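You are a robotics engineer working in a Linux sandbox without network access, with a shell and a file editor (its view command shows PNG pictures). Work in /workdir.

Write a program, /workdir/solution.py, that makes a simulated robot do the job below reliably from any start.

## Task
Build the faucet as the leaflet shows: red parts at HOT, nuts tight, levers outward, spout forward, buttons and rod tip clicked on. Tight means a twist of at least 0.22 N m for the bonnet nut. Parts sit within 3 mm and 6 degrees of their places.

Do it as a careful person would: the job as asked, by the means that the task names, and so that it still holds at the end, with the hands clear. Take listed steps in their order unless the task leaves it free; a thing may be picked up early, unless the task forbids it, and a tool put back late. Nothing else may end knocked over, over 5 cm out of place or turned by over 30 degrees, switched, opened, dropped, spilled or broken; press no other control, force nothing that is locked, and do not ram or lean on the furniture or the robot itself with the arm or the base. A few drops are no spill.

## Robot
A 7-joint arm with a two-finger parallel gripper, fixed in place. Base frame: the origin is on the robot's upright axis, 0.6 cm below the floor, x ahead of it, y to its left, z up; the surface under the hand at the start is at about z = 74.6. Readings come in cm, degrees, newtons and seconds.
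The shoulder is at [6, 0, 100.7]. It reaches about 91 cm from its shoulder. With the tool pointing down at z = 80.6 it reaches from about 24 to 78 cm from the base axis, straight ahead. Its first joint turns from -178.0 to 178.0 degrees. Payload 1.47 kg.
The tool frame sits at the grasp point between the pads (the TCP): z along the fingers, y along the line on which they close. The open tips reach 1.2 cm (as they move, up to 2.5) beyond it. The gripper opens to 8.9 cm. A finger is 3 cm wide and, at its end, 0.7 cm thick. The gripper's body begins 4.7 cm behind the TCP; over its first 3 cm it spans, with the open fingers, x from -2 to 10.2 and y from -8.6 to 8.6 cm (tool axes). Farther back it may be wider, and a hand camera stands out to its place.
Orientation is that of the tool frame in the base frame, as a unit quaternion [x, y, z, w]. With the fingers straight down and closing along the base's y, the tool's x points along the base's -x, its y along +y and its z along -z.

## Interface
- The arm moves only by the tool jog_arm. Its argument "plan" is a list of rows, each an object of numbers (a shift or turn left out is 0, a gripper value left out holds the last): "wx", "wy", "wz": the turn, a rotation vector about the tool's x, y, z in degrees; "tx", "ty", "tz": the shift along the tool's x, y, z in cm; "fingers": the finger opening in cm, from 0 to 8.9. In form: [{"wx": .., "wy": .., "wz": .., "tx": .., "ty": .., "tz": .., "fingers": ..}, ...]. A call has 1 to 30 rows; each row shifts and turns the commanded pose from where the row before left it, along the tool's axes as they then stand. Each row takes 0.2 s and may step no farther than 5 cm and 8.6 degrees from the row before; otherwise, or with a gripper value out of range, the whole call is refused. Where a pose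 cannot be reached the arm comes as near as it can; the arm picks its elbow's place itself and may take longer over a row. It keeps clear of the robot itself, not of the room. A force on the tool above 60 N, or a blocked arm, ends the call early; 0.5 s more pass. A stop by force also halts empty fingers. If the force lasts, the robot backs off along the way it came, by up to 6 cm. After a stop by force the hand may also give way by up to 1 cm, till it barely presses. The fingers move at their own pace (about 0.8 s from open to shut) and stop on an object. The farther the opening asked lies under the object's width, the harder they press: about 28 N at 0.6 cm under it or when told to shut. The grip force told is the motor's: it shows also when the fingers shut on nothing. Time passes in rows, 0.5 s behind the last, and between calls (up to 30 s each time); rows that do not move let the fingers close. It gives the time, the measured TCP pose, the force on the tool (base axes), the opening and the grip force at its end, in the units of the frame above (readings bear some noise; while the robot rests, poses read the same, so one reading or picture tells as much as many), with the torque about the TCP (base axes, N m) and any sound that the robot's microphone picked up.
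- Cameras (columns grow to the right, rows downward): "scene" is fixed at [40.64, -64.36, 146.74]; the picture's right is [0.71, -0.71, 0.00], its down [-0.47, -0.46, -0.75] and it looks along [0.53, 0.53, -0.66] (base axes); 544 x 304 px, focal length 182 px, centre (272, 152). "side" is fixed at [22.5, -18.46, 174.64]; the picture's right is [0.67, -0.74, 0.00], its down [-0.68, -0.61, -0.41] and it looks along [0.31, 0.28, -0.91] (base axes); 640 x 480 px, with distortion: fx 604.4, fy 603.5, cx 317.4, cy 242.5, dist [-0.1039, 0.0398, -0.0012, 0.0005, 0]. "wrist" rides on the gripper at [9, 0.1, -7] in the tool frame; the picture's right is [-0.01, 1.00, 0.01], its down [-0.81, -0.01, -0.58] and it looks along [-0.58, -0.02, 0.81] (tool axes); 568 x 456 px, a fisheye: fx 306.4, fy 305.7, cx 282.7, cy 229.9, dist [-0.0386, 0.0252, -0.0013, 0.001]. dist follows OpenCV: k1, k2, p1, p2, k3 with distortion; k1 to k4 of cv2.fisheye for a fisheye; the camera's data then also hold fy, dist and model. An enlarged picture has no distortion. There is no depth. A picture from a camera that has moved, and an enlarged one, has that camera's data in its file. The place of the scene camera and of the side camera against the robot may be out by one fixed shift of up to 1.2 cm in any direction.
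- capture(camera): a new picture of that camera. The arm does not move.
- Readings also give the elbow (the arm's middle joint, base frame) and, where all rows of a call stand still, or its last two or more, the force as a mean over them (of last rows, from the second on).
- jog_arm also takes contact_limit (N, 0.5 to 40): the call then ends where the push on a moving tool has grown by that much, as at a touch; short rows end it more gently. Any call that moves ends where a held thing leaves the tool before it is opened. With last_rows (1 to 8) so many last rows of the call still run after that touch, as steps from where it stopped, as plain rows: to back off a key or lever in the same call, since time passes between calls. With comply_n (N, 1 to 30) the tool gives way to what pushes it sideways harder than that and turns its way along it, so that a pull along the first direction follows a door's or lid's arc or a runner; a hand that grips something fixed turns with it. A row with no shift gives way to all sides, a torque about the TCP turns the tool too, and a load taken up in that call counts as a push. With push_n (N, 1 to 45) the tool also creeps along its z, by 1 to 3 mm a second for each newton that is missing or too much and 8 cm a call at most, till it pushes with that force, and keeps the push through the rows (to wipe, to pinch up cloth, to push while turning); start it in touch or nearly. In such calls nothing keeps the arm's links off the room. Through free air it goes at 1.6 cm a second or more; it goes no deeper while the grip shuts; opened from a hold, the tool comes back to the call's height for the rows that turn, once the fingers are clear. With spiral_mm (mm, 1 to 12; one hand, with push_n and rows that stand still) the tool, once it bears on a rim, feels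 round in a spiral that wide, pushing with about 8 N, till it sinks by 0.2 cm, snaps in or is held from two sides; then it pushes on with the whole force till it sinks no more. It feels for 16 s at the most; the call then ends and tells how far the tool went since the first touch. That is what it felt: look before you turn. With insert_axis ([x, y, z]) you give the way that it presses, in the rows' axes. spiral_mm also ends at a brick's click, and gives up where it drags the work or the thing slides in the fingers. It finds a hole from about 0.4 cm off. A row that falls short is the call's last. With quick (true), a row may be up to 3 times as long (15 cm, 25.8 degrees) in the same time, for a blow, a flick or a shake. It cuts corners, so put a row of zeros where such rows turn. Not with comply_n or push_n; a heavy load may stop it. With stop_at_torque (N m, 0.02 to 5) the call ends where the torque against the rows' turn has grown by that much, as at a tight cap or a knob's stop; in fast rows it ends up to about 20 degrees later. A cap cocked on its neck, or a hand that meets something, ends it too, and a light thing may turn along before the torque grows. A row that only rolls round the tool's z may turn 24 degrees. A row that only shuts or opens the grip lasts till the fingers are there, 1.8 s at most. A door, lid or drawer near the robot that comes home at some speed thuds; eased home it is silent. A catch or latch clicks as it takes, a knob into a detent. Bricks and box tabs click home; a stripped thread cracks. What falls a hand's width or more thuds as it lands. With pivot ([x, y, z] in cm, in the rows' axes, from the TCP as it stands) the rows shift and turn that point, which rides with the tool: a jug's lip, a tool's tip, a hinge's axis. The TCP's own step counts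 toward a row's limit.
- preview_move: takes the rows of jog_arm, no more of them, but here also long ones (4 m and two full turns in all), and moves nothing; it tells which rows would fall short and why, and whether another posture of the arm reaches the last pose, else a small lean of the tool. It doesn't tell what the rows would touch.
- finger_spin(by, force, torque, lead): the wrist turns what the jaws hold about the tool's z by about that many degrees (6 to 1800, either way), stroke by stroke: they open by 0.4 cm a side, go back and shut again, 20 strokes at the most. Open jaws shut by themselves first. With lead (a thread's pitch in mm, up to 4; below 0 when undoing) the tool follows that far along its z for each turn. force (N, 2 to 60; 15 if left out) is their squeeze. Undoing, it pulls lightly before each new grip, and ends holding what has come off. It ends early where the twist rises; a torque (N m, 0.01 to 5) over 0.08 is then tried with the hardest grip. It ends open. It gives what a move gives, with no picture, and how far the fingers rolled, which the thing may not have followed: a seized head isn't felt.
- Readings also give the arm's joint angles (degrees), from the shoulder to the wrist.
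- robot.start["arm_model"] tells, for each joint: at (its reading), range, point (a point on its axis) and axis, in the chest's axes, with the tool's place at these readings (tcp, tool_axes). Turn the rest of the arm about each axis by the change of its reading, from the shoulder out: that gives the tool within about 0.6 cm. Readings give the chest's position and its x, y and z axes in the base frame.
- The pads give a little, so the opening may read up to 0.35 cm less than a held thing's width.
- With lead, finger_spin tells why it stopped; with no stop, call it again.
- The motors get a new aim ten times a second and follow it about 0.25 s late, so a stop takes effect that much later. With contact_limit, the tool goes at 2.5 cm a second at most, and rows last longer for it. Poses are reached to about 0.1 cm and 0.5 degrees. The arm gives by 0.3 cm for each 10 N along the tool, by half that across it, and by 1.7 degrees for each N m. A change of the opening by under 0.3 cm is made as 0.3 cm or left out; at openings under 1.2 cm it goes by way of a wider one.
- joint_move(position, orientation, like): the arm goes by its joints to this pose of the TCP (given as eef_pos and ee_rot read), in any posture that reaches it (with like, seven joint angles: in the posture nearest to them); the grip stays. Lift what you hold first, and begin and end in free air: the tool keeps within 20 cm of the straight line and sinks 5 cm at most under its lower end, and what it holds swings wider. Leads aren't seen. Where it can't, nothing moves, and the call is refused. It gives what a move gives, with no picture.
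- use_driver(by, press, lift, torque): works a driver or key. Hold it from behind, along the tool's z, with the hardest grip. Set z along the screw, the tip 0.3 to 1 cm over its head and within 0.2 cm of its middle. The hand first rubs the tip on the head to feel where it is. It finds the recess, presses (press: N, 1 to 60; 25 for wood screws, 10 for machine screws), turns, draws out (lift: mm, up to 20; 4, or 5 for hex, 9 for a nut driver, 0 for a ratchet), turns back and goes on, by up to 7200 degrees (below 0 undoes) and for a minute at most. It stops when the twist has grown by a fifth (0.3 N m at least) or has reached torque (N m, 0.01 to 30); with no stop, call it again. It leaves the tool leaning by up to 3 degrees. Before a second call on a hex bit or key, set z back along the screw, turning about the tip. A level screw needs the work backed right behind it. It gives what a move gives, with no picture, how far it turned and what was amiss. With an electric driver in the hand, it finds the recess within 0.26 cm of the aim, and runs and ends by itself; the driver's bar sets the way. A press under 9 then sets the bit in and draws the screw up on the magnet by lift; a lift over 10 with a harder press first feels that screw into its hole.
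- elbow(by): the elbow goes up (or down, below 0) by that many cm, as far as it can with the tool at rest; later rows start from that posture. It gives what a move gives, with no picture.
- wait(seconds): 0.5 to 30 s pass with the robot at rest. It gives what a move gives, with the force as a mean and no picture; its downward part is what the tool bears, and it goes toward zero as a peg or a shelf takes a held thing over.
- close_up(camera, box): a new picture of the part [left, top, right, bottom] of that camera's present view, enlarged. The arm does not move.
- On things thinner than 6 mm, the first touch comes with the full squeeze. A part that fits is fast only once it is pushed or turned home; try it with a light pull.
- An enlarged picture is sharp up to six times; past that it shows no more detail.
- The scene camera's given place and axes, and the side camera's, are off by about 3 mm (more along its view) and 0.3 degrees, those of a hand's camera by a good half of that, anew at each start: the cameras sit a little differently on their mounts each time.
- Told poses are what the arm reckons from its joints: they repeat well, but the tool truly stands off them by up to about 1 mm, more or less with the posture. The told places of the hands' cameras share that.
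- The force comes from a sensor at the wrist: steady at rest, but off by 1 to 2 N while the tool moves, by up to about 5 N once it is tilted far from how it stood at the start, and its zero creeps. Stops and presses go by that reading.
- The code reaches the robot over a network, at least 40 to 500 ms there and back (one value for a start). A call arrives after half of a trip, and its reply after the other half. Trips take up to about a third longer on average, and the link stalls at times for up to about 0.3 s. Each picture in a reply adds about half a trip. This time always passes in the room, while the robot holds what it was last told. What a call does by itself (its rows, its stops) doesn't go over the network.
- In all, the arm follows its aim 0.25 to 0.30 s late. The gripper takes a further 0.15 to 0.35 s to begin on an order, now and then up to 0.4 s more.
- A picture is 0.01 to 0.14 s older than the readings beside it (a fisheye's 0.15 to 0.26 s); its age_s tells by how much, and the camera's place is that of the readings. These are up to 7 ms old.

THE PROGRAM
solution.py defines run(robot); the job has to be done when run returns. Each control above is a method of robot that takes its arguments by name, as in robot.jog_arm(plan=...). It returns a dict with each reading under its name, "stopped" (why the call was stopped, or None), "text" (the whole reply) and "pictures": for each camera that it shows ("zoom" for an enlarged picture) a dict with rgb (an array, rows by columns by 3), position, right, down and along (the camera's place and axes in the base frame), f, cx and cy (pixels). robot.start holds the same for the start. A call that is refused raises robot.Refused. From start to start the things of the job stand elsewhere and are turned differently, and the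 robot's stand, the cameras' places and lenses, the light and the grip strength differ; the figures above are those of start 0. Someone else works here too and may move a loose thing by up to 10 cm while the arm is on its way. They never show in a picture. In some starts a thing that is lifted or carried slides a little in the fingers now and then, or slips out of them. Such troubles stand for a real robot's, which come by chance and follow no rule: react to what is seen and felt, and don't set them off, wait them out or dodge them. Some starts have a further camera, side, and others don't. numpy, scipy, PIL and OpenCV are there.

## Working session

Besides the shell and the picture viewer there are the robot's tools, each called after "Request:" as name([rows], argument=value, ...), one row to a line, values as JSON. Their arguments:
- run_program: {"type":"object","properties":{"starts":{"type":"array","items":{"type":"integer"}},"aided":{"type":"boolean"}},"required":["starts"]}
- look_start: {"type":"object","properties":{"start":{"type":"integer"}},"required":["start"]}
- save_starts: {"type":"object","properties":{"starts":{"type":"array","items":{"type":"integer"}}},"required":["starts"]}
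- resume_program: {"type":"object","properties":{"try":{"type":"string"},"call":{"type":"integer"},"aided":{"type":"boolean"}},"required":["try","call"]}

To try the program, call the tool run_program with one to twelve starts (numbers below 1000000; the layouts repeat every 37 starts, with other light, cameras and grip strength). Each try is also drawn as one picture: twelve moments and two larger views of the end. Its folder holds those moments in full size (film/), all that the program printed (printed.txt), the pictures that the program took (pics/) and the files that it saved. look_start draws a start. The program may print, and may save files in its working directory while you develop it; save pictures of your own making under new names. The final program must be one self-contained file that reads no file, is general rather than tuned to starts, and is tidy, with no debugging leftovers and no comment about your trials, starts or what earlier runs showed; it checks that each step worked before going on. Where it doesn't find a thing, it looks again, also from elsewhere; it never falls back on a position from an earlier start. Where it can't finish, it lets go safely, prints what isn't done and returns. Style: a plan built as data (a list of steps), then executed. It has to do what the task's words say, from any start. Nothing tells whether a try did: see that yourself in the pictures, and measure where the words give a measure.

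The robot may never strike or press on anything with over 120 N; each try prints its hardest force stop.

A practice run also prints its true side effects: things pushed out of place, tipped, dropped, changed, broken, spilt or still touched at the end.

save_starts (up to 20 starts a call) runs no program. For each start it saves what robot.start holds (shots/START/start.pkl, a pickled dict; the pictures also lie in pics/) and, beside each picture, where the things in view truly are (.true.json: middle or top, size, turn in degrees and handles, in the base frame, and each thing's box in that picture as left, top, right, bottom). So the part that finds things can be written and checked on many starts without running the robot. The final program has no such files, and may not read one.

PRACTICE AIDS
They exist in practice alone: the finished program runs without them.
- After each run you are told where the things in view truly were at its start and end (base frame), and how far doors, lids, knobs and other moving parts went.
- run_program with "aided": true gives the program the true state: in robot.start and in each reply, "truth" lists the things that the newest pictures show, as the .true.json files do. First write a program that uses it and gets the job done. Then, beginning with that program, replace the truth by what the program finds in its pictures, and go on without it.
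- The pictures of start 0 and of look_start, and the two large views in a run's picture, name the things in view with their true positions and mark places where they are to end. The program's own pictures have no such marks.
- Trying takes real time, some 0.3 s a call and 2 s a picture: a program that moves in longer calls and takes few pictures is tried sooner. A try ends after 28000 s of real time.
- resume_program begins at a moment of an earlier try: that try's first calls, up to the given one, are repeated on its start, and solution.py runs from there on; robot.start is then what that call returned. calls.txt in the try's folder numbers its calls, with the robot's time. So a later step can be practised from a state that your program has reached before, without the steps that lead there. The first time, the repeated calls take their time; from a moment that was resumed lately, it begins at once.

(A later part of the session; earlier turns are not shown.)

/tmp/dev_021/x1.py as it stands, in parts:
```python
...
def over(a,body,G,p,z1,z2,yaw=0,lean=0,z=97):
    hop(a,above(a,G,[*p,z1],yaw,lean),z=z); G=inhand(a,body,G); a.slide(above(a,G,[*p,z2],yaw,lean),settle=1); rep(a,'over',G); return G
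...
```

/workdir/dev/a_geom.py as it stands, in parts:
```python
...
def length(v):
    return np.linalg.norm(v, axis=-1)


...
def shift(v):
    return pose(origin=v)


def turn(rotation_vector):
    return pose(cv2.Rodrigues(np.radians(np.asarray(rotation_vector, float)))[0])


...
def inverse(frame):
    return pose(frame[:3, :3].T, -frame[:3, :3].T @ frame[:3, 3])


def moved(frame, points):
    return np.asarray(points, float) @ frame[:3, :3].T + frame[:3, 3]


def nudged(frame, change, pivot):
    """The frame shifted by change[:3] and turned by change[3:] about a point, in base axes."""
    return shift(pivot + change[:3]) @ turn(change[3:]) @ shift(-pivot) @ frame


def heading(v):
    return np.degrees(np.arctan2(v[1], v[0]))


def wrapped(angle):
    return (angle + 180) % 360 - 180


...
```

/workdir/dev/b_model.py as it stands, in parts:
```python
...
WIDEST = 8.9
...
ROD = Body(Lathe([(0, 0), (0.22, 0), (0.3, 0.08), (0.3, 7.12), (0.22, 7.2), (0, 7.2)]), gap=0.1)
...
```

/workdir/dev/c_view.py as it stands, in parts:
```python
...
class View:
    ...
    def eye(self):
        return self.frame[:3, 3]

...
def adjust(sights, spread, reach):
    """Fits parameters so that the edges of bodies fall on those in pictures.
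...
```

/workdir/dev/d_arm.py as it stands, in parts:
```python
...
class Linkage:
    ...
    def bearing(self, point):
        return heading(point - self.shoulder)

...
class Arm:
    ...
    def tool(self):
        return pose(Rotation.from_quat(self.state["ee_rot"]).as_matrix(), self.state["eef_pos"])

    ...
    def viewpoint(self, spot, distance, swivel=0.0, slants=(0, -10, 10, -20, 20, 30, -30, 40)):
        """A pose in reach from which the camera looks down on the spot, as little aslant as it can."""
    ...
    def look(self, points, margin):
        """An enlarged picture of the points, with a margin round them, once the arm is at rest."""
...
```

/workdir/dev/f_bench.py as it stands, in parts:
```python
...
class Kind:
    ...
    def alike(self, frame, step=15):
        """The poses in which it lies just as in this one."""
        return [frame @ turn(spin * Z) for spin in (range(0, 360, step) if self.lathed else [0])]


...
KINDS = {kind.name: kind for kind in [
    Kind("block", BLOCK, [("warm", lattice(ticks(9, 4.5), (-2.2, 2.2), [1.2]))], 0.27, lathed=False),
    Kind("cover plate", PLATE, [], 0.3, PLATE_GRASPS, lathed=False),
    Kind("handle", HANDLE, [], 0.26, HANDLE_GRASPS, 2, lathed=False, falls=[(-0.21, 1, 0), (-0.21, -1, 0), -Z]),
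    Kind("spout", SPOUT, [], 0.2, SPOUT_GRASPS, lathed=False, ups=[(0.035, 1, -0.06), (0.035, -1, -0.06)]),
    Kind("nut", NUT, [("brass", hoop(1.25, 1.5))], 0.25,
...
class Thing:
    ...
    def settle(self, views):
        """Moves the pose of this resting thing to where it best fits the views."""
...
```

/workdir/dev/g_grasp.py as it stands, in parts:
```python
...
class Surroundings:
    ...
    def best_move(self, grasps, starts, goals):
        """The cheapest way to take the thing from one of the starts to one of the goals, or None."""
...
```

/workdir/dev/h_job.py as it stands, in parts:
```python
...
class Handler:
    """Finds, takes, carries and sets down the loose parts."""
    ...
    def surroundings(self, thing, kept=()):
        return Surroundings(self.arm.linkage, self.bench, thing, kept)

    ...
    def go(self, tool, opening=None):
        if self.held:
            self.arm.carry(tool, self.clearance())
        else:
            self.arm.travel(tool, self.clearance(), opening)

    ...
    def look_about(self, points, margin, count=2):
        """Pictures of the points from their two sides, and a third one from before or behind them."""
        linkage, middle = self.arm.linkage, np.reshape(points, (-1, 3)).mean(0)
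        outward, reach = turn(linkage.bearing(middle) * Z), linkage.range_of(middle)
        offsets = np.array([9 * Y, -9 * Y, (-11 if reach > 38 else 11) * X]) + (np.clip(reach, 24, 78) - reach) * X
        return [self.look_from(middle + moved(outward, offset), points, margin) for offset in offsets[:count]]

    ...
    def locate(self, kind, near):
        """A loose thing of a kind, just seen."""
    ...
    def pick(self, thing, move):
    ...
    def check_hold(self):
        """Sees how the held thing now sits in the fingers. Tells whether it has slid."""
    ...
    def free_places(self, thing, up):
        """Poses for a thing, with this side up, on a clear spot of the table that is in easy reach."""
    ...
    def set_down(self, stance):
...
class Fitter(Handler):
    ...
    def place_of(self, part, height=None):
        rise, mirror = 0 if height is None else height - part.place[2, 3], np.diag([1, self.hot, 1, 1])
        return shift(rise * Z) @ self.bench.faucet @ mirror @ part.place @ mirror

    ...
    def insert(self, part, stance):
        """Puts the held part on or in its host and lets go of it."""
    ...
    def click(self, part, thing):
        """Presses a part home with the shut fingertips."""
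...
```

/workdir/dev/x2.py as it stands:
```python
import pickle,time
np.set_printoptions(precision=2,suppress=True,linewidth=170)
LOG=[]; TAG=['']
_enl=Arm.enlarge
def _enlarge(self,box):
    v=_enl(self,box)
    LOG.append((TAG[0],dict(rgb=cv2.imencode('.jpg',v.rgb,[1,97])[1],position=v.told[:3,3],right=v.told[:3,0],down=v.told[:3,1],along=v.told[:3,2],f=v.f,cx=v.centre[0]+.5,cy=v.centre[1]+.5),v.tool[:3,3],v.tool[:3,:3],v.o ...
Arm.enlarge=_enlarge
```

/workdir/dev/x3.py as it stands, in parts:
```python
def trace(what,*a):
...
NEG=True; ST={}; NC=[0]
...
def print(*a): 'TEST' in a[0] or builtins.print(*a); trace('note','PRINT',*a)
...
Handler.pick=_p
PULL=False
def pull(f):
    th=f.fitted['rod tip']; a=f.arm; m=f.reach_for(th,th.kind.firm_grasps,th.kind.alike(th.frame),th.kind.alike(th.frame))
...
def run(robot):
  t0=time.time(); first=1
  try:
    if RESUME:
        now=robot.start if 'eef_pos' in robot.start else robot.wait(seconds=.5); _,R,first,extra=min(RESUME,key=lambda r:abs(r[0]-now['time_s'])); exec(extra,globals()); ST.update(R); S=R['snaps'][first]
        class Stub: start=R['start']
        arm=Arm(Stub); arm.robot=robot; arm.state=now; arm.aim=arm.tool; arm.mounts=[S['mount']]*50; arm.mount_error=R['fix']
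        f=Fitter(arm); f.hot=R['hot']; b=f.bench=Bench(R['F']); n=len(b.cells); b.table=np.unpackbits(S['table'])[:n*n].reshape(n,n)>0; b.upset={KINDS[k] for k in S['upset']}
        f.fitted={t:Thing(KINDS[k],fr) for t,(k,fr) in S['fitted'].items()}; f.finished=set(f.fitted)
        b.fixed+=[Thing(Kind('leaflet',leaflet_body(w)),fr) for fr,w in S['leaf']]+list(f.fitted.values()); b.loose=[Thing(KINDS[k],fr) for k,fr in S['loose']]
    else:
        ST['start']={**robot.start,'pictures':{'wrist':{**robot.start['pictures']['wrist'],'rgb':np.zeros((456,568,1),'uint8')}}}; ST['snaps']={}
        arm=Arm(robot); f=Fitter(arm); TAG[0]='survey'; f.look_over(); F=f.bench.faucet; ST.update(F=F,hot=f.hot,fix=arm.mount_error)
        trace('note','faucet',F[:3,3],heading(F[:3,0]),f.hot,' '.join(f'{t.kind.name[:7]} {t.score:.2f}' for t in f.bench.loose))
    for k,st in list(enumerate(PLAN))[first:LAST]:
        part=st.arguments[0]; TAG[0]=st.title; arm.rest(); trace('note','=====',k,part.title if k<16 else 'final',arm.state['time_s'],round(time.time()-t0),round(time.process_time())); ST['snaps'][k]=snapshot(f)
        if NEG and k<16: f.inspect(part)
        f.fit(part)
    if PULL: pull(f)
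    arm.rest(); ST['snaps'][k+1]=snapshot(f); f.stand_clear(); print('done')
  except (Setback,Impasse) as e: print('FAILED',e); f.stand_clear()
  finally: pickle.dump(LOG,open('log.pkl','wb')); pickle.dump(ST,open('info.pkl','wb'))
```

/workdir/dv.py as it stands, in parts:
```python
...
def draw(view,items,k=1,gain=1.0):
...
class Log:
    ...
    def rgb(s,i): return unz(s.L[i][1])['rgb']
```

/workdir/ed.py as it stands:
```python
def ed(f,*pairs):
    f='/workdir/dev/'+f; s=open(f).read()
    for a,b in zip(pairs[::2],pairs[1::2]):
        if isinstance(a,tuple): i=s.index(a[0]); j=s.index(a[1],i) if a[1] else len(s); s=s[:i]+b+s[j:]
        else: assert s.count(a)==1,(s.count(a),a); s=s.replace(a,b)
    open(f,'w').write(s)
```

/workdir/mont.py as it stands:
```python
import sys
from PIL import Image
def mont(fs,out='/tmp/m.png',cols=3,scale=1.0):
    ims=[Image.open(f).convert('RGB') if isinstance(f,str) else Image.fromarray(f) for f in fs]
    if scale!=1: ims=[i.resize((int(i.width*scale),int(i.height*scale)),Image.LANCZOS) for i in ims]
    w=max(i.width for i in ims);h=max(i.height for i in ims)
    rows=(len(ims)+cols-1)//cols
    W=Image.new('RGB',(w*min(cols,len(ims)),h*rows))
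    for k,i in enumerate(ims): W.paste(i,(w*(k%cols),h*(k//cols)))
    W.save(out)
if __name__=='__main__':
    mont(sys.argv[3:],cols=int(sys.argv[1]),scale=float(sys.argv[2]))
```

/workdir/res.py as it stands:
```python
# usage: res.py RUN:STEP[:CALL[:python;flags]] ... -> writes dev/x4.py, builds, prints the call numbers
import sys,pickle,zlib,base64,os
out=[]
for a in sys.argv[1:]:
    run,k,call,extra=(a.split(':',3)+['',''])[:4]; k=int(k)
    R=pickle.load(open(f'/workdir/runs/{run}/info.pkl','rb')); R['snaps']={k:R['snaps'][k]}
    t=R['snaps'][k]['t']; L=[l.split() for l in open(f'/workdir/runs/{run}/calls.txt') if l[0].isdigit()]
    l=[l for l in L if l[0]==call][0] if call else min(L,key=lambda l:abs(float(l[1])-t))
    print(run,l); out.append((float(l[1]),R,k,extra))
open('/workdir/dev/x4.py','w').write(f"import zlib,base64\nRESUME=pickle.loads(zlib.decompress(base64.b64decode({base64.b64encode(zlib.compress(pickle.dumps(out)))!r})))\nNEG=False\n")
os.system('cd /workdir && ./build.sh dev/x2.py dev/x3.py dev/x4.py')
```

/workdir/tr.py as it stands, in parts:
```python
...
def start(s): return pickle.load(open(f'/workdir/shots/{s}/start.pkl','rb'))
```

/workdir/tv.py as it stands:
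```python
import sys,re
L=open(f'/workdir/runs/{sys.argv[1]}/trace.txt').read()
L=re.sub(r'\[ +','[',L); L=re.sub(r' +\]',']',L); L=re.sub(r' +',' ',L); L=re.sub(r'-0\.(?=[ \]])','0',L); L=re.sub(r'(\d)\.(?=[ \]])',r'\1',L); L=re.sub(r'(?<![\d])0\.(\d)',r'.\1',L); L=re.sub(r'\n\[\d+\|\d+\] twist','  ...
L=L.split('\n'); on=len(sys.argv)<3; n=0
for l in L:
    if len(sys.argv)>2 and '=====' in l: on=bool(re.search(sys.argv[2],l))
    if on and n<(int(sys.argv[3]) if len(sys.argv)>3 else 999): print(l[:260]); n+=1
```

```bash
cd /workdir && python3 - <<'E'
from ed import ed
ed('x3.py','''        if NEG and k<16''','''        if FLIP and k==8: flip(f,part)
        if NEG and k<16''','''PULL=False
''','''PULL=FLIP=False
def flip(f,part):
    kind=KINDS['rod']; a=f.arm; b=f.bench; place=f.place_of(part); goals=kind.alike(place); FL=shift(7.2*Z)@turn(180*X)
    th=f.locate(kind,place[:3,3]); S=f.surroundings(th)
    on=sorted(filter(None,[S.best_move(kind.firm_grasps,[p],goals) for p in f.free_places(th,X)]),key=lambda m:m.cost)
    lie=[shift(.7*Z)@p for q in f.free_places(th,X) for p in [q]]
    m=S.best_move(kind.grasps,kind.alike(th.frame),lie); f.pick(th,m); f.set_down(m.goal); b.upset.clear()
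    th.frame[2,3]=b.level+.3; th.settle(f.look_about(th.middle,6)); trace('note','lying',th.frame)
    for z in (0,7.2):
        p=moved(th.frame,z*Z); sw=wrapped(2*(heading(th.frame[:3,2])+90-a.linkage.bearing(p)))/2
        f.go(a.viewpoint(p,16,sw),WIDEST); a.look(p,.8); a.look(th.skin,.5)
    th.frame=th.frame@FL; S=f.surroundings(th)
    m=S.best_move(kind.firm_grasps,kind.alike(th.frame),goals)
    if not m:
        m=S.best_move(kind.grasps,kind.alike(th.frame),[on[0].start.frame]); f.pick(th,m); f.set_down(m.goal); b.upset.clear(); th.frame[2,3]=b.level+.3; th.settle(f.look_about(th.middle,6))
        m=f.surroundings(th).best_move(kind.firm_grasps,kind.alike(th.frame),goals)
    f.pick(th,m); f.insert(part,m.goal); trace('note',[t for t in a.robot.capture(camera='wrist').get('truth',[]) if 'rod' in str(t)])
''')
E
./py res.py '027_start74:8::LAST=10;FLIP=True'
```

```text
027_start74 ['636', '848.9', 's', 'jog_arm']
```

Request:
resume_program(try="027_start74", call=636, aided=true)

```text
start 74: the program ran to its end; ended at 1108 s after 255 calls; force stops 0; side effects: none; picture: runs/034_start74/film.png
truly, at the start (base frame, cm): cover plate middle [38.1, 8.5, 75.5], turned -82.0 degrees; valve seat middle [29.9, 18.7, 75.3], turned -37.0 degrees; hot cartridge middle [49.2, -2.5, 77.0], turned -77.0 degrees; faucet handle middle [60.7, 11.8, 77.8], turned 87.0 degrees; valve seat middle [42.2, 38.8, 75.3], turned -45.0 degrees; cold cartridge middle [30.4, -1.2, 77.0], turned 158.0 degrees; faucet handle middle [57.3, 25.5, 77.8], turned 98.0 degrees; spout ring middle [53.3, 40.6, 75.1], turned -180.0 degrees; spout middle [58.0, -23.6, 76.4], turned 56.0 degrees; lift rod middle [60.3, -14.0, 79.4], turned -73.0 degrees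; bonnet nut middle [55.0, -11.7, 75.4], turned 31.0 degrees; hot index button middle [49.5, 35.7, 75.4], turned -88.0 degrees; bonnet nut middle [46.2, -15.9, 75.4], turned 176.0 degrees; cold index button middle [34.2, -5.5, 75.4], turned -28.0 degrees; lift rod tip middle [41.9, -7.5, 75.5], turned -19.0 degrees; parts block middle [61.6, -12.6, 76.5], turned -105.0 degrees
truly, at the end (base frame, cm): cover plate middle [48.2, 11.6, 78.5], turned -87.0 degrees; valve seat middle [47.3, 16.6, 79.5], turned -52.0 degrees; hot cartridge middle [47.2, 16.6, 82.6], turned -59.0 degrees; faucet handle middle [60.7, 11.8, 77.8], turned 87.0 degrees; valve seat middle [47.8, 6.3, 79.5], turned -88.0 degrees; cold cartridge middle [47.8, 6.4, 82.6], turned 161.0 degrees; faucet handle middle [57.3, 25.5, 77.8], turned 98.0 degrees; spout ring middle [53.3, 40.6, 75.1], turned -180.0 degrees; spout middle [58.0, -23.6, 76.4], turned 56.0 degrees; lift rod middle [50.1, 11.6, 81.2], turned -158.0 degrees; bonnet nut middle [47.3, 16.6, 81.8], turned -13.0 degrees; hot index button middle [49.5, 35.7, 75.4], turned -88.0 degrees; bonnet nut middle [47.8, 6.4, 81.8], turned -133.0 degrees; cold index button middle [34.2, -5.5, 75.4], turned -28.0 degrees; lift rod tip middle [50.1, 11.6, 84.7], turned -31.0 degrees; parts block middle [61.6, -12.6, 76.5], turned -104.0 degrees
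done
```

```bash
cd /workdir && python3 tv.py 034_start74 | cut -c1-260; ./py - <<'E'
from dv import *
L=Log('034_start74')
mont([L.rgb(i) for i in (7,8,9,10)],cols=2,scale=1)
E
```

```text
[0|1] ===== 8 lift rod 844.3 1 1
[3|17] sighted rod d[-.03 0 0] .81 
[4|20] sighted rod d[.08 -.02 -.01] .69 
[5|55] hold kept[0 -.05 -.01][.4 .2 0] .73 slid[.01 -.05 -.03][.3 .7 0] .72
[7|72] lying [[0 .86 .5 40.67]
 [0 -.5 .86 -36.46]
 [1 0 0 74.98]
 [0 0 0 1]]
[12|92] sighted rod d[-.02 -.05 0] .58 
[13|98] sighted rod d[.01 .02 0] .88 
[14|124] hold kept[-.03 -.01 -.01][0 -.1 0] .62 slid[-.04 -.01 0][0 -.1 0] .62
[15|126] host posts d[-.01 0 0] .56
[15|140] sunk left -.02 at[2.61 .03 -.02] F[-1 -1 8]
[15|144] [{'name': 'lift rod', 'centre': [50.1, 11.6, 81.2], 'size': [.6, .6, 7.2], 'yaw': -159.0, 'tilt': 179, 'foot_top_z': [77.6, 84.8]}, {'name': 'lift rod tip', 'centre': [41.9, -7.5, 75.5], 'size': [1.6, 1.6, 1.8], 'yaw': -19.0, 'tilt': 0, 'foot_top_z': 
[17|155] inspect d[0 0 0][-.2 -.1 -2.9] .67 col1.00
[17|156] ===== 9 rod tip 1009.2 159 8
[19|164] take rod tip sc.54 s0 @[-6.6 -18.7 -2.1] cost .0+.0+.4 lean0 to[3 0 6] []
[20|170] sighted rod tip d[-.02 .02 0] .94 
[21|174] sighted rod tip d[-.01 -.01 0] .93 
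[22|191] hold kept[-.03 0 .01][0 -.3 0] .84 slid[-.04 -.01 .02][0 -.4 0] .84
[23|193] host rod d[0 0 0] .88
[23|205] sunk left -.18 at[2.71 .06 6.17] F[0 0 7]
[25|218] inspect d[-.03 -.02 .01][0 -.1 0] .65 col1.00
[25|218] click
[25|237] pressed tip z7.99 F[-2 0 51] clicks0 bend[1.35 .38 3.58]
[27|252] inspect d[-.01 -.07 -.11][.1 -.2 0] .80 col1.00
[27|254] PRINT done
```

View /tmp/m.png

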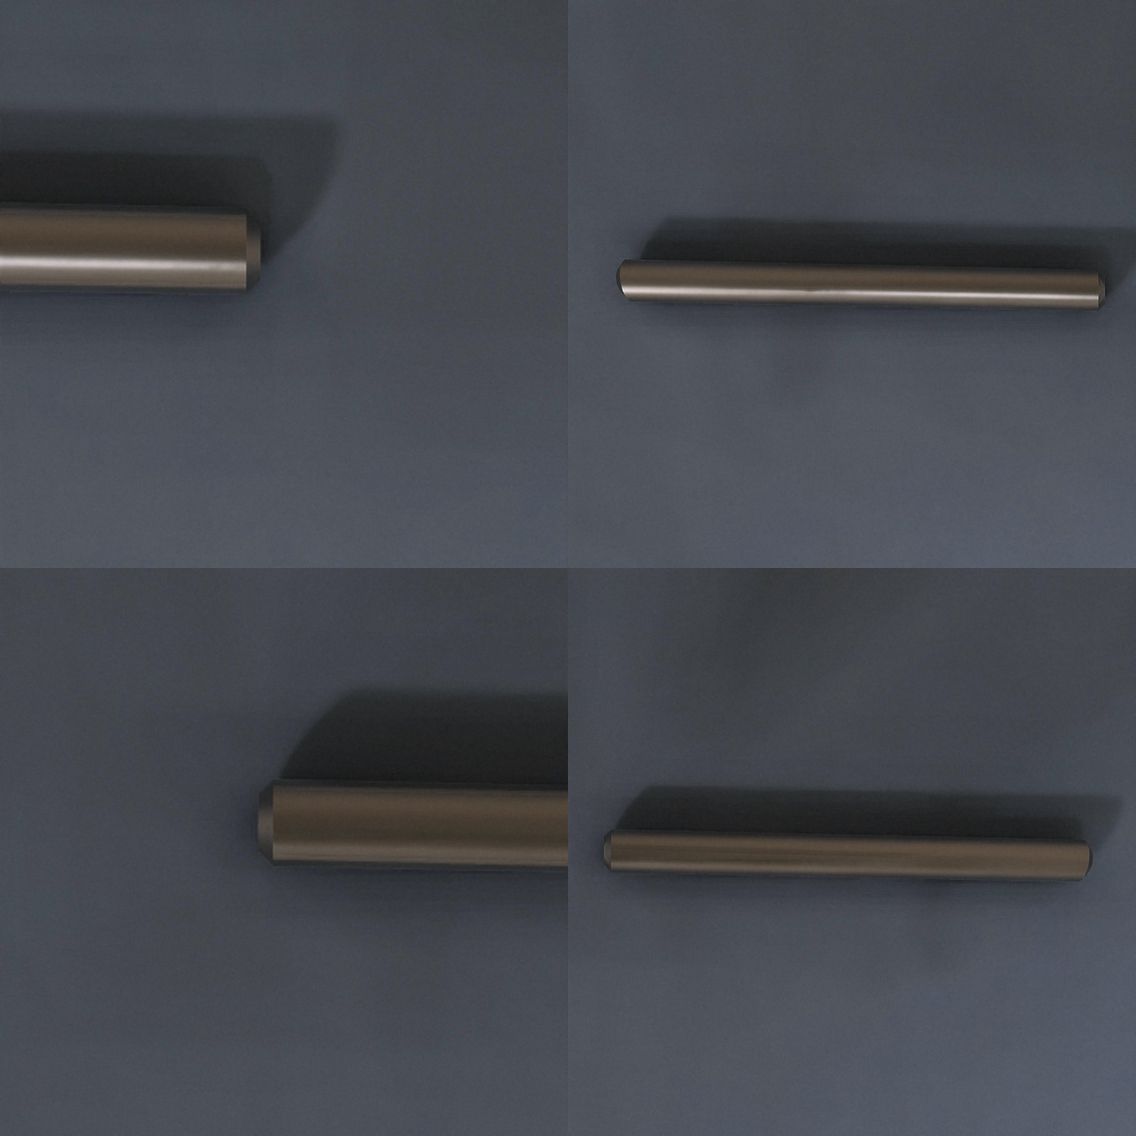

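```bash
cd /workdir
sed -n '/^def scan/,$p' dev/c_view.py; ./py - <<'E'
from dv import *
L=Log('033_start77'); v=L[4]
g=KINDS['rod'].firm_grasps[0]; ih=inverse(g.frame)
for dz in np.arange(0,2.3,.2):
    out=[]
    for tilt in(-20,-12,-6,0,6):
        fr=nudged(shift(dz*Z)@ih,np.r_[0,0,0,0,tilt,0],1.8*Z)
        ch,sh=adjust(lambda x:[(v,ROD,v.tool@nudged(fr,x,1.8*Z),())],[.03,.08,.03,.5,.3,0],.15); out.append(sh)
    print(round(dz,1),np.round(out,2))
mont([draw(v,[(ROD,v.tool@shift(dz*Z+.06*Y)@ih)],1,1.5) for dz in (0,1.0,1.4)],cols=3,scale=.9)
E
```

```text
def scan(views, body, frame, shifts, slack, screens=()):
    """How well the body's edges fit the views for each of many shifts of its pose."""
    total, count = np.zeros(len(shifts)), np.ones(len(shifts))
    for view in views:
        points, _, normals = view.outline(body, frame, screens, max(body.gap, 1.5 * slack))
        wanted = slack * view.scale(moved(frame, body.middle))
        maps, pitch = view.responses(min((1, 2, 3, 5, 8, 12), key=lambda s: abs(np.log(s / wanted))))
        sectors = np.round(np.arctan2(normals[:, 1], normals[:, 0]) / np.pi * view.SECTORS).astype(int) % view.SECTORS
        local, slides = moved(inverse(view.frame) @ frame, points), shifts @ view.frame[:3, :3]
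        x, y, z = slides.T.astype(np.float32)[:, :, None] + local.T.astype(np.float32)[:, None]
        zoom = np.float32(view.f) / np.maximum(z, 1)
        columns, rows = (np.clip(p * zoom + np.float32(c + 0.5), 0, int(n) - 1).astype(np.int32)
                         for p, c, n in zip((x, y), view.centre, view.size))
        seen = z < view.backdrop[rows, columns]
        total += (maps[sectors, rows * seen // pitch, columns * seen // pitch] * seen).sum(1) / 120
        count += seen.sum(1) + 0.4 * len(points) / len(views)
    return total / count


def colour_match(views, marks, frame, shifts):
    """How well marks, as (colour, points), fit the views for each of many shifts of their frame."""
    match = np.ones(len(shifts))
    for colour, points in marks:
        places = moved(frame, points) + shifts[:, None]
        seen = [view.uncovered(places) for view in views]
        found = sum((view.tint(colour, places) * s).sum(1) for view, s in zip(views, seen))
        match *= (found / np.maximum(sum(s.sum(1) for s in seen), 1)) ** (1 / len(marks))
    return match


def best_fit(views, body, frames, shifts, slack, screens=(), handicaps=0.0):
    """The best of all the shifts of all the frames."""
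    scores = np.array([scan(views, body, frame, shifts, slack, screens) - handicaps for frame in frames])
    which, where = np.unravel_index(scores.argmax(), scores.shape)
    return shift(shifts[where]) @ frames[which]


def ticks(half, step):
    return np.arange(-round(half / step), round(half / step) + 1) * step


def square(half, step):
    return lattice(ticks(half, step), ticks(half, step), [0])


0.0 [0.52 0.51 0.44 0.36 0.35]
0.2 [0.53 0.49 0.47 0.39 0.43]
0.4 [0.51 0.51 0.49 0.37 0.42]
0.6 [0.49 0.5  0.49 0.4  0.46]
0.8 [0.51 0.5  0.49 0.38 0.36]
1.0 [0.49 0.5  0.47 0.36 0.39]
1.2 [0.53 0.56 0.5  0.4  0.35]
1.4 [0.56 0.57 0.45 0.32 0.35]
1.6 [0.53 0.56 0.47 0.32 0.34]
1.8 [0.5  0.58 0.44 0.3  0.31]
2.0 [0.48 0.59 0.42 0.29 0.3 ]
2.2 [0.62 0.61 0.42 0.3  0.3 ]
```

View /tmp/m.png

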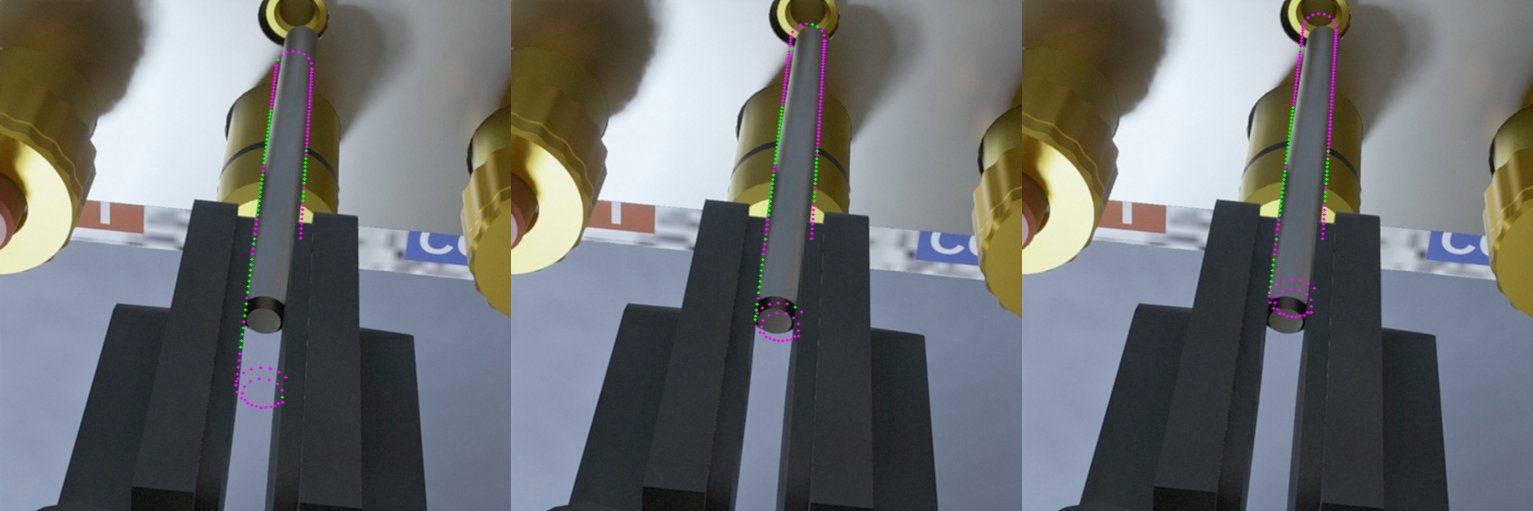

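```bash
cd /workdir && cat > holds.py <<'E'
import os,re,sys
n=0
for r in sorted(os.listdir('runs')):
    if r<sys.argv[1] or not os.path.exists(f'runs/{r}/trace.txt'): continue
    L=open(f'runs/{r}/trace.txt').read().split('\n')
    for i,l in enumerate(L):
        if ' take ' in l: k=l.split('take ')[1].split(' sc')[0]+' '+re.search(r'lean\d+',l)[0]
        m=re.search(r'hold kept.*\] ([.\d]+) slid.*\] ([.\d]+)',l)
        if m:
            n+=1; a,b=map(float,m.groups())
            if b>a+.04 or a<.4: print(r,k,re.sub(' +',' ',l+' | '+L[i+2][:60]))
print(n)
E
python3 holds.py 025
```

```text
025_start39 spout lean90 [121|917] hold kept[-0.03 -0.1 0.11][-0.2 -1. -1.3] 0.36 slid[-0.02 -0.14 -0.11][ 0. 0.4 -1.5] 0.47 | [124|940] sighted spout d[ 0.03 -0. 0.13] 0.63 
025_start42 handle lean15 [127|946] hold kept[ 0.09 -0.02 -0.04][-0.1 0.6 -1.2] 0.45 slid[ 0.1 -0.02 -0.07][-0.3 -0.4 -2. ] 0.55 | [128|967] sunk left 0.02 at[0.17 5.07 1.92] F[ 0. -2. 17.]
025_start44 cover plate lean0 [35|196] hold kept[ 0. -0.01 -0.01][ 0. -0.8 -0.2] 0.12 slid[-0.02 0.02 0.55][ 0.2 -0.1 0.1] 0.74 | [36|222] sunk left -0.02 at[ 0.09 0.03 -0.02] F[-3. -3. 17.
025_start47 spout lean106 [119|905] hold kept[ 0.1 -0.03 -0.16][ 0.1 -1.1 -0. ] 0.12 slid[-0.64 0.03 1.99][-0. 4.5 -0.2] 0.22 | [122|931] sighted spout d[ 0.01 -0.06 0.03] 0.44 
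025_start47 spout lean52 [124|952] hold kept[-0.05 -0. 0.06][-0.1 -0.7 -0. ] 0.36 slid[-0.06 -0. 0.08][-0.1 -0.9 0. ] 0.36 | [125|970] sunk left 0.08 at[ 0.07 -0.02 2.78] F[-3. -2. 15.
025_start47 handle lean15 [134|1047] hold kept[ 0.07 -0.03 -0.05][-0.1 0.5 -1. ] 0.37 slid[ 0.09 -0.03 -0.1 ][-0.2 -0.6 -1.9] 0.47 | [135|1068] sunk left -0.03 at[0.17 4.99 1.87] F[-1. -3. 18.]
026_start41 handle lean90 [138|1045] hold kept[ 0.01 0.01 -0.09][-0.2 2.3 -0.1] 0.60 slid[ 0.14 -0.01 -0.17][ 0.6 3.3 -0.6] 0.69 | [141|1069] sighted handle d[-0.07 0.03 0. ] 0.56 
026_start43 spout lean52 [114|926] hold kept[-0.08 -0.09 0.08][ 0.3 -1.3 -1.3] 0.41 slid[-0.06 -0.09 0.04][-0. -1.4 -1.5] 0.46 | [115|944] sunk left 0.02 at[ 0.06 -0.07 2.72] F[-3. -1. 15.
026_start44 spout lean52 [133|1023] hold kept[ 0.15 -0. 0.04][-0. -0.4 -0.1] 0.39 slid[ 0.18 -0.01 0.06][ 0.2 1.1 -0.1] 0.45 | [134|1027] ! jog_arm stopped in row 2: the force on the to
026_start46 rod lean0 [131|964] hold kept[ 0.11 -0. 0.01][0.2 1. 0. ] 0.64 slid[ 0.03 -0. 0.16][0.2 0.2 0. ] 0.69 | [132|980] sunk left 0.13 at[2.72 0. 0.13] F[-1. -2. 8.]
026_start46 handle lean15 [183|1410] hold kept[ 0.18 0.02 -0.03][ 0.2 -0.3 0.6] 0.33 slid[ 0.64 0.05 -0.41][-0.2 14.8 -0. ] 0.23 | [184|1433] sunk left -0.29 at[ 0.04 -5. 1.61] F[-2. -0. 1
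027_start41 seat lean0 [45|273] hold kept[0.14 0. 0.02][-0. 0.3 0. ] 0.60 slid[-0. 0.01 0.17][-0. 0.4 -0. ] 0.68 | [46|282] sunk left -0.02 at[ 0.07 -5.04 3.58] F[ 1. 1. -0.
027_start41 blue cartridge lean15 [90|599] hold kept[ 0.03 -0.01 -0. ][ 0.1 -1.8 -0. ] 0.41 slid[-0.17 0. 0.22][ 0.1 -3.4 -0. ] 0.64 | [91|616] sunk left -0.03 at[-0.07 -5.11 2.57] F[-2. -2. 26.
027_start46 red cartridge lean0 [52|350] hold kept[0.06 0. 0.02][-0. -0.6 0. ] 0.63 slid[-0. 0.01 0.15][-0.1 0.3 0. ] 0.69 | [53|368] sunk left -0.18 at[0.13 5.19 2.42] F[-1. -1. 25.]
027_start76 ring lean0 [106|800] hold kept[ 0.02 -0.01 -0. ][-0. 0.2 0. ] 0.14 slid[ 0.04 0. -0.37][ 0. -0.1 0. ] 0.86 | [107|813] sunk left 0.02 at[0.01 0.05 3.42] F[ 0. -0. 0.]
027_start76 spout lean90 [114|875] hold kept[0.03 0.03 0.16][-0.2 -1. -0.3] 0.54 slid[0.03 0.07 0.12][-0.3 -0. -0. ] 0.59 | [115|892] sunk left 0.06 at[ 0.02 -0.04 2.76] F[-1. -1. 17.
027_start77 red cartridge lean0 [59|363] hold kept[-0.04 -0. -0. ][-0.1 0.5 0. ] 0.29 slid[-0.01 -0. 0.4 ][-0.1 0.2 0. ] 0.66 | [60|380] sunk left -0.14 at[0.06 5.06 2.46] F[-4. -1. 26.]
027_start79 cover plate lean0 [32|199] hold kept[-0.01 0.05 0.01][ 0. -1.7 0.2] 0.20 slid[0.04 0.01 0.35][-0.1 -0.3 1.3] 0.70 | [33|202] ! jog_arm stopped in row 3: the force on the tool
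030_start77 spout lean90 [138|766] hold kept[-0.06 0.12 -0.1 ][-0. -1. -1.8] 0.37 slid[ 0.08 -0.01 -1.12][ 0.1 -11.9 0.1] 0.36 | [143|800] take handle sc0.57 s0 @[ 16.4 -41.5 0.1] cost 0.
030_start77 handle lean0 [146|827] hold kept[-0. -0.03 -0. ][-0.1 0.1 -0. ] 0.05 slid[-0.97 -0.03 1.37][ 0.1 -22.3 0.5] 0.21 | [151|858] take handle sc0.57 s0 @[-3.6 36.5 0.2] cost 0.0+0
030_start77 handle lean0 [154|889] hold kept[-0.15 -0. 0. ][ 0. -2.3 0.5] 0.42 slid[-0.15 -0. 0.07][ 0. -3.3 0.7] 0.73 | [165|955] joint_move was refused: it found no way there; not
032_start79 spout lean113 [9|70] hold kept[-0.12 -0.1 -0.03][-0.2 -0. 1. ] 0.42 slid[ 0.72 -0.01 -0.85][-0. -4.8 0.1] 0.47 | [12|94] sighted spout d[0.03 0. 0.15] 0.47 
033_start77 rod lean0 [5|35] hold kept[-0.06 0.07 -0. ][-0.3 -0.2 -0. ] 0.41 slid[-2.34 0.01 0.39][ -0.2 -21.8 0. ] 0.55 | [6|49] sunk left -0.05 at[ 2.6 -0.02 -0.05] F[-3. -0. 9.]
033_start77 handle lean0 [48|258] hold kept[-0. 0.04 -0. ][0. 0.2 0.2] 0.09 slid[0.12 0.03 1.41][-0. 2.8 -0.8] 0.37 | [55|295] sighted rod d[ 0.06 0.06 -0. ] 0.07 
337
```

```bash
cd /workdir && ./py - <<'E'
from dv import *
g=lambda im:np.clip(255*(im/255)**(1/1.5),0,255).astype(np.uint8)
mont([g(Log(r).rgb(i)) for r,i in (('025_start47',118),('030_start77',145),('033_start77',47),('026_start46',182),('027_start46',149),('027_start46',159))],cols=3,scale=.75)
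E
python3 tv.py 026_start46 "COLD handle" | cut -c1-150
```

```text
[178|1371] ===== 13 COLD handle 1682.9 1716 110
[180|1380] take handle sc.58 s0 @[-4.6 38.5 .1] cost .8+1.2+.9 lean15 to[0 -5 2] []
[181|1386] sighted handle d[.12 .06 .01] .71 
[182|1391] sighted handle d[.06 .07 .01] .52 
[183|1410] hold kept[.18 .02 -.03][.2 -.3 .6] .33 slid[.64 .05 -.41][-.2 14.8 0] .23
[184|1412] host nut d[-.03 -.02 0] .47
[184|1433] sunk left -.29 at[.04 -5 1.61] F[-2 0 15]
[186|1447] inspect d[.03 .04 -.08][.1 .3 -3.6] .66 col1.00
[186|1447] straighten
[186|1447] take handle sc.00 s0 @[-.1 -7.6 5] cost .8+1.0+.9 lean15 to[0 -5 2] []
[188|1469] inspect d[-.02 .04 .01][-.3 .5 .2] .66 col1.00
```

View /tmp/m.png

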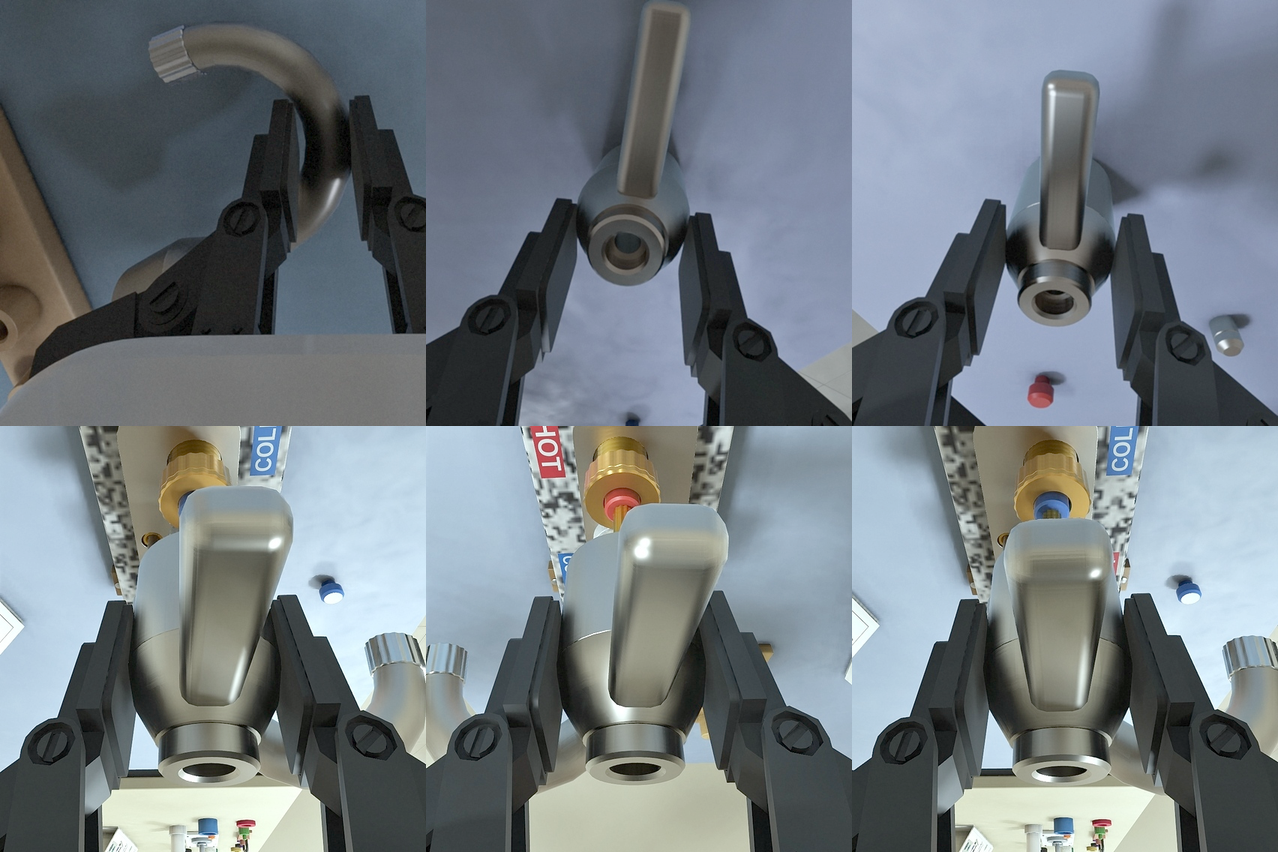

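```bash
cd /workdir && sed -n '/^def adjust/,/^def scan/p' dev/c_view.py; cat > /tmp/t9.py <<'E'
from dv import *
import dv,os,re
want=sys.argv[1].split(',')
cases=[]
for r in sorted(os.listdir('runs')):
    if r<'026' or not os.path.exists(f'runs/{r}/trace.txt'): continue
    for l in open(f'runs/{r}/trace.txt'):
        if ' take ' in l: k=l.split('take ')[1].split(' sc')[0]; ok='cost 0.0+' in l and 'lean0 ' in l
        if ' hold ' in l and ok and k.split()[-1] in want: cases.append((r,int(l[1:].split('|')[0])-1,k))
class A: pass
for r,i,k in cases[::int(sys.argv[2])]:
    v=Log(r)[i]; out=[]; ref=None
    for dz,tl in ((0,0),(-.5,0),(.4,0),(1.2,0),(.5,8)):
        a=A(); a.tool=v.tool; a.opening=v.opening; a.look=lambda *x:v
        h=Handler(a); h.held=Thing(KINDS[k],np.eye(4)); g=KINDS[k].firm_grasps[0]
        dz*=min(1,KINDS[k].body.radius/2.5)
        ih=inverse(g.frame) if ref is None else shift(-dz*Z)@nudged(ref,np.r_[0,0,0,0,tl,0],1.8*Z)
        h.grasp=g._replace(frame=inverse(ih)); h.check_hold()
        if ref is None: ref=h.in_hand; e=(ref-ih)[:3,3]
        else: e=(h.in_hand-ref)[:3,3]
        out.append(f'{e[0]:5.2f},{e[2]:5.2f}' if length(e)>.15 else '     .     ')
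    print(r[:3],r[9:],i,k[:8],'|'.join(out))
E
time ./py /tmp/t9.py rod 1
```

```text
def adjust(sights, spread, reach):
    """Fits parameters so that the edges of bodies fall on those in pictures.

    sights(x) lists (view, body, pose, screens) for the parameters x, and spread tells how far
    each parameter is likely to be from zero. Gives x and the share of the edges that then fit.
    """
    spread = np.asarray(spread, float)
    free = np.flatnonzero(spread)
    x, share = np.zeros(len(spread)), 0.0
    for stage in (1, 1, 0.6, 0.6, 0.35, 0.35, 0.2, 0.1, 0, 0):
        varied = [sights(x + 1e-3 * np.eye(len(x))[i]) for i in free]
        normal, pull = np.diag(spread[free] ** -2.0), -x[free] / spread[free] ** 2
        hits = []
        for k, (view, body, frame, screens) in enumerate(sights(x)):
            points, uv, normals = view.outline(body, frame, screens)
            if len(uv) < 8:
                continue
            scale = view.scale(moved(frame, points.mean(0)))
            finest = max(2.0, 0.04 * scale)
            window = max(finest, stage * reach * scale)
            offsets, clear = view.edge_offsets(uv, normals, window)
            slopes = np.column_stack([((view.pixels(moved(v[k][2], points)) - uv) * normals).sum(1) / 1e-3
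                                      for v in varied])
            weights = clear * np.maximum(1 - (offsets / (1.2 * window)) ** 2, 0) ** 2
            normal += slopes.T * weights @ slopes / window ** 2
            pull += slopes.T @ (weights * offsets) / window ** 2
            hits.append(clear * np.maximum(1 - (offsets / finest) ** 2, 0))
        if not hits:
            return x, 0.0
        x[free] += np.linalg.solve(normal, pull)
        share = float(np.concatenate(hits).mean())
    return x, share


def refine(views, body, frame, spread, reach=0.25, screens=()):
    """The pose near the given one at which the body fits the views best, and how well it fits."""
    pivot = moved(frame, body.middle)
    change, share = adjust(lambda x: [(v, body, nudged(frame, x, pivot), screens) for v in views], spread, reach)
    return nudged(frame, change, pivot), share


def scan(views, body, frame, shifts, slack, screens=()):
026 40 87 rod      .     |-0.04, 0.50| 0.06,-0.40|     .     |     .     
026 41 87 rod      .     |-0.00, 0.50| 0.19,-0.40| 0.06,-1.20|     .     
026 44 99 rod      .     | 0.06, 0.50|-0.00,-0.40| 0.03,-1.20| 0.71,-0.55
026 45 96 rod      .     | 0.01, 0.50|     .     |     .     | 0.91,-0.56
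026 48 87 rod      .     | 0.03, 0.50| 0.05,-0.40| 0.02,-1.20|     .     
027 41 117 rod      .     | 0.01, 0.50| 0.16,-0.40| 0.06,-1.20|     .     
027 45 93 rod      .     | 0.02, 0.50|     .     |     .     | 0.92,-0.58
027 74 87 rod      .     |     .     |     .     |     .     |     .     
027 76 87 rod      .     |-0.01, 0.50|     .     | 0.02,-1.20| 0.95,-0.56
027 79 89 rod      .     |     .     | 0.09,-0.40| 0.05,-1.21|     .     
033 77 4 rod -2.43, 0.29|-0.10, 0.50| 0.09,-0.38| 0.14,-1.17| 0.74,-0.24
real	0m7.250s
user	0m7.206s
sys	0m0.211s
```

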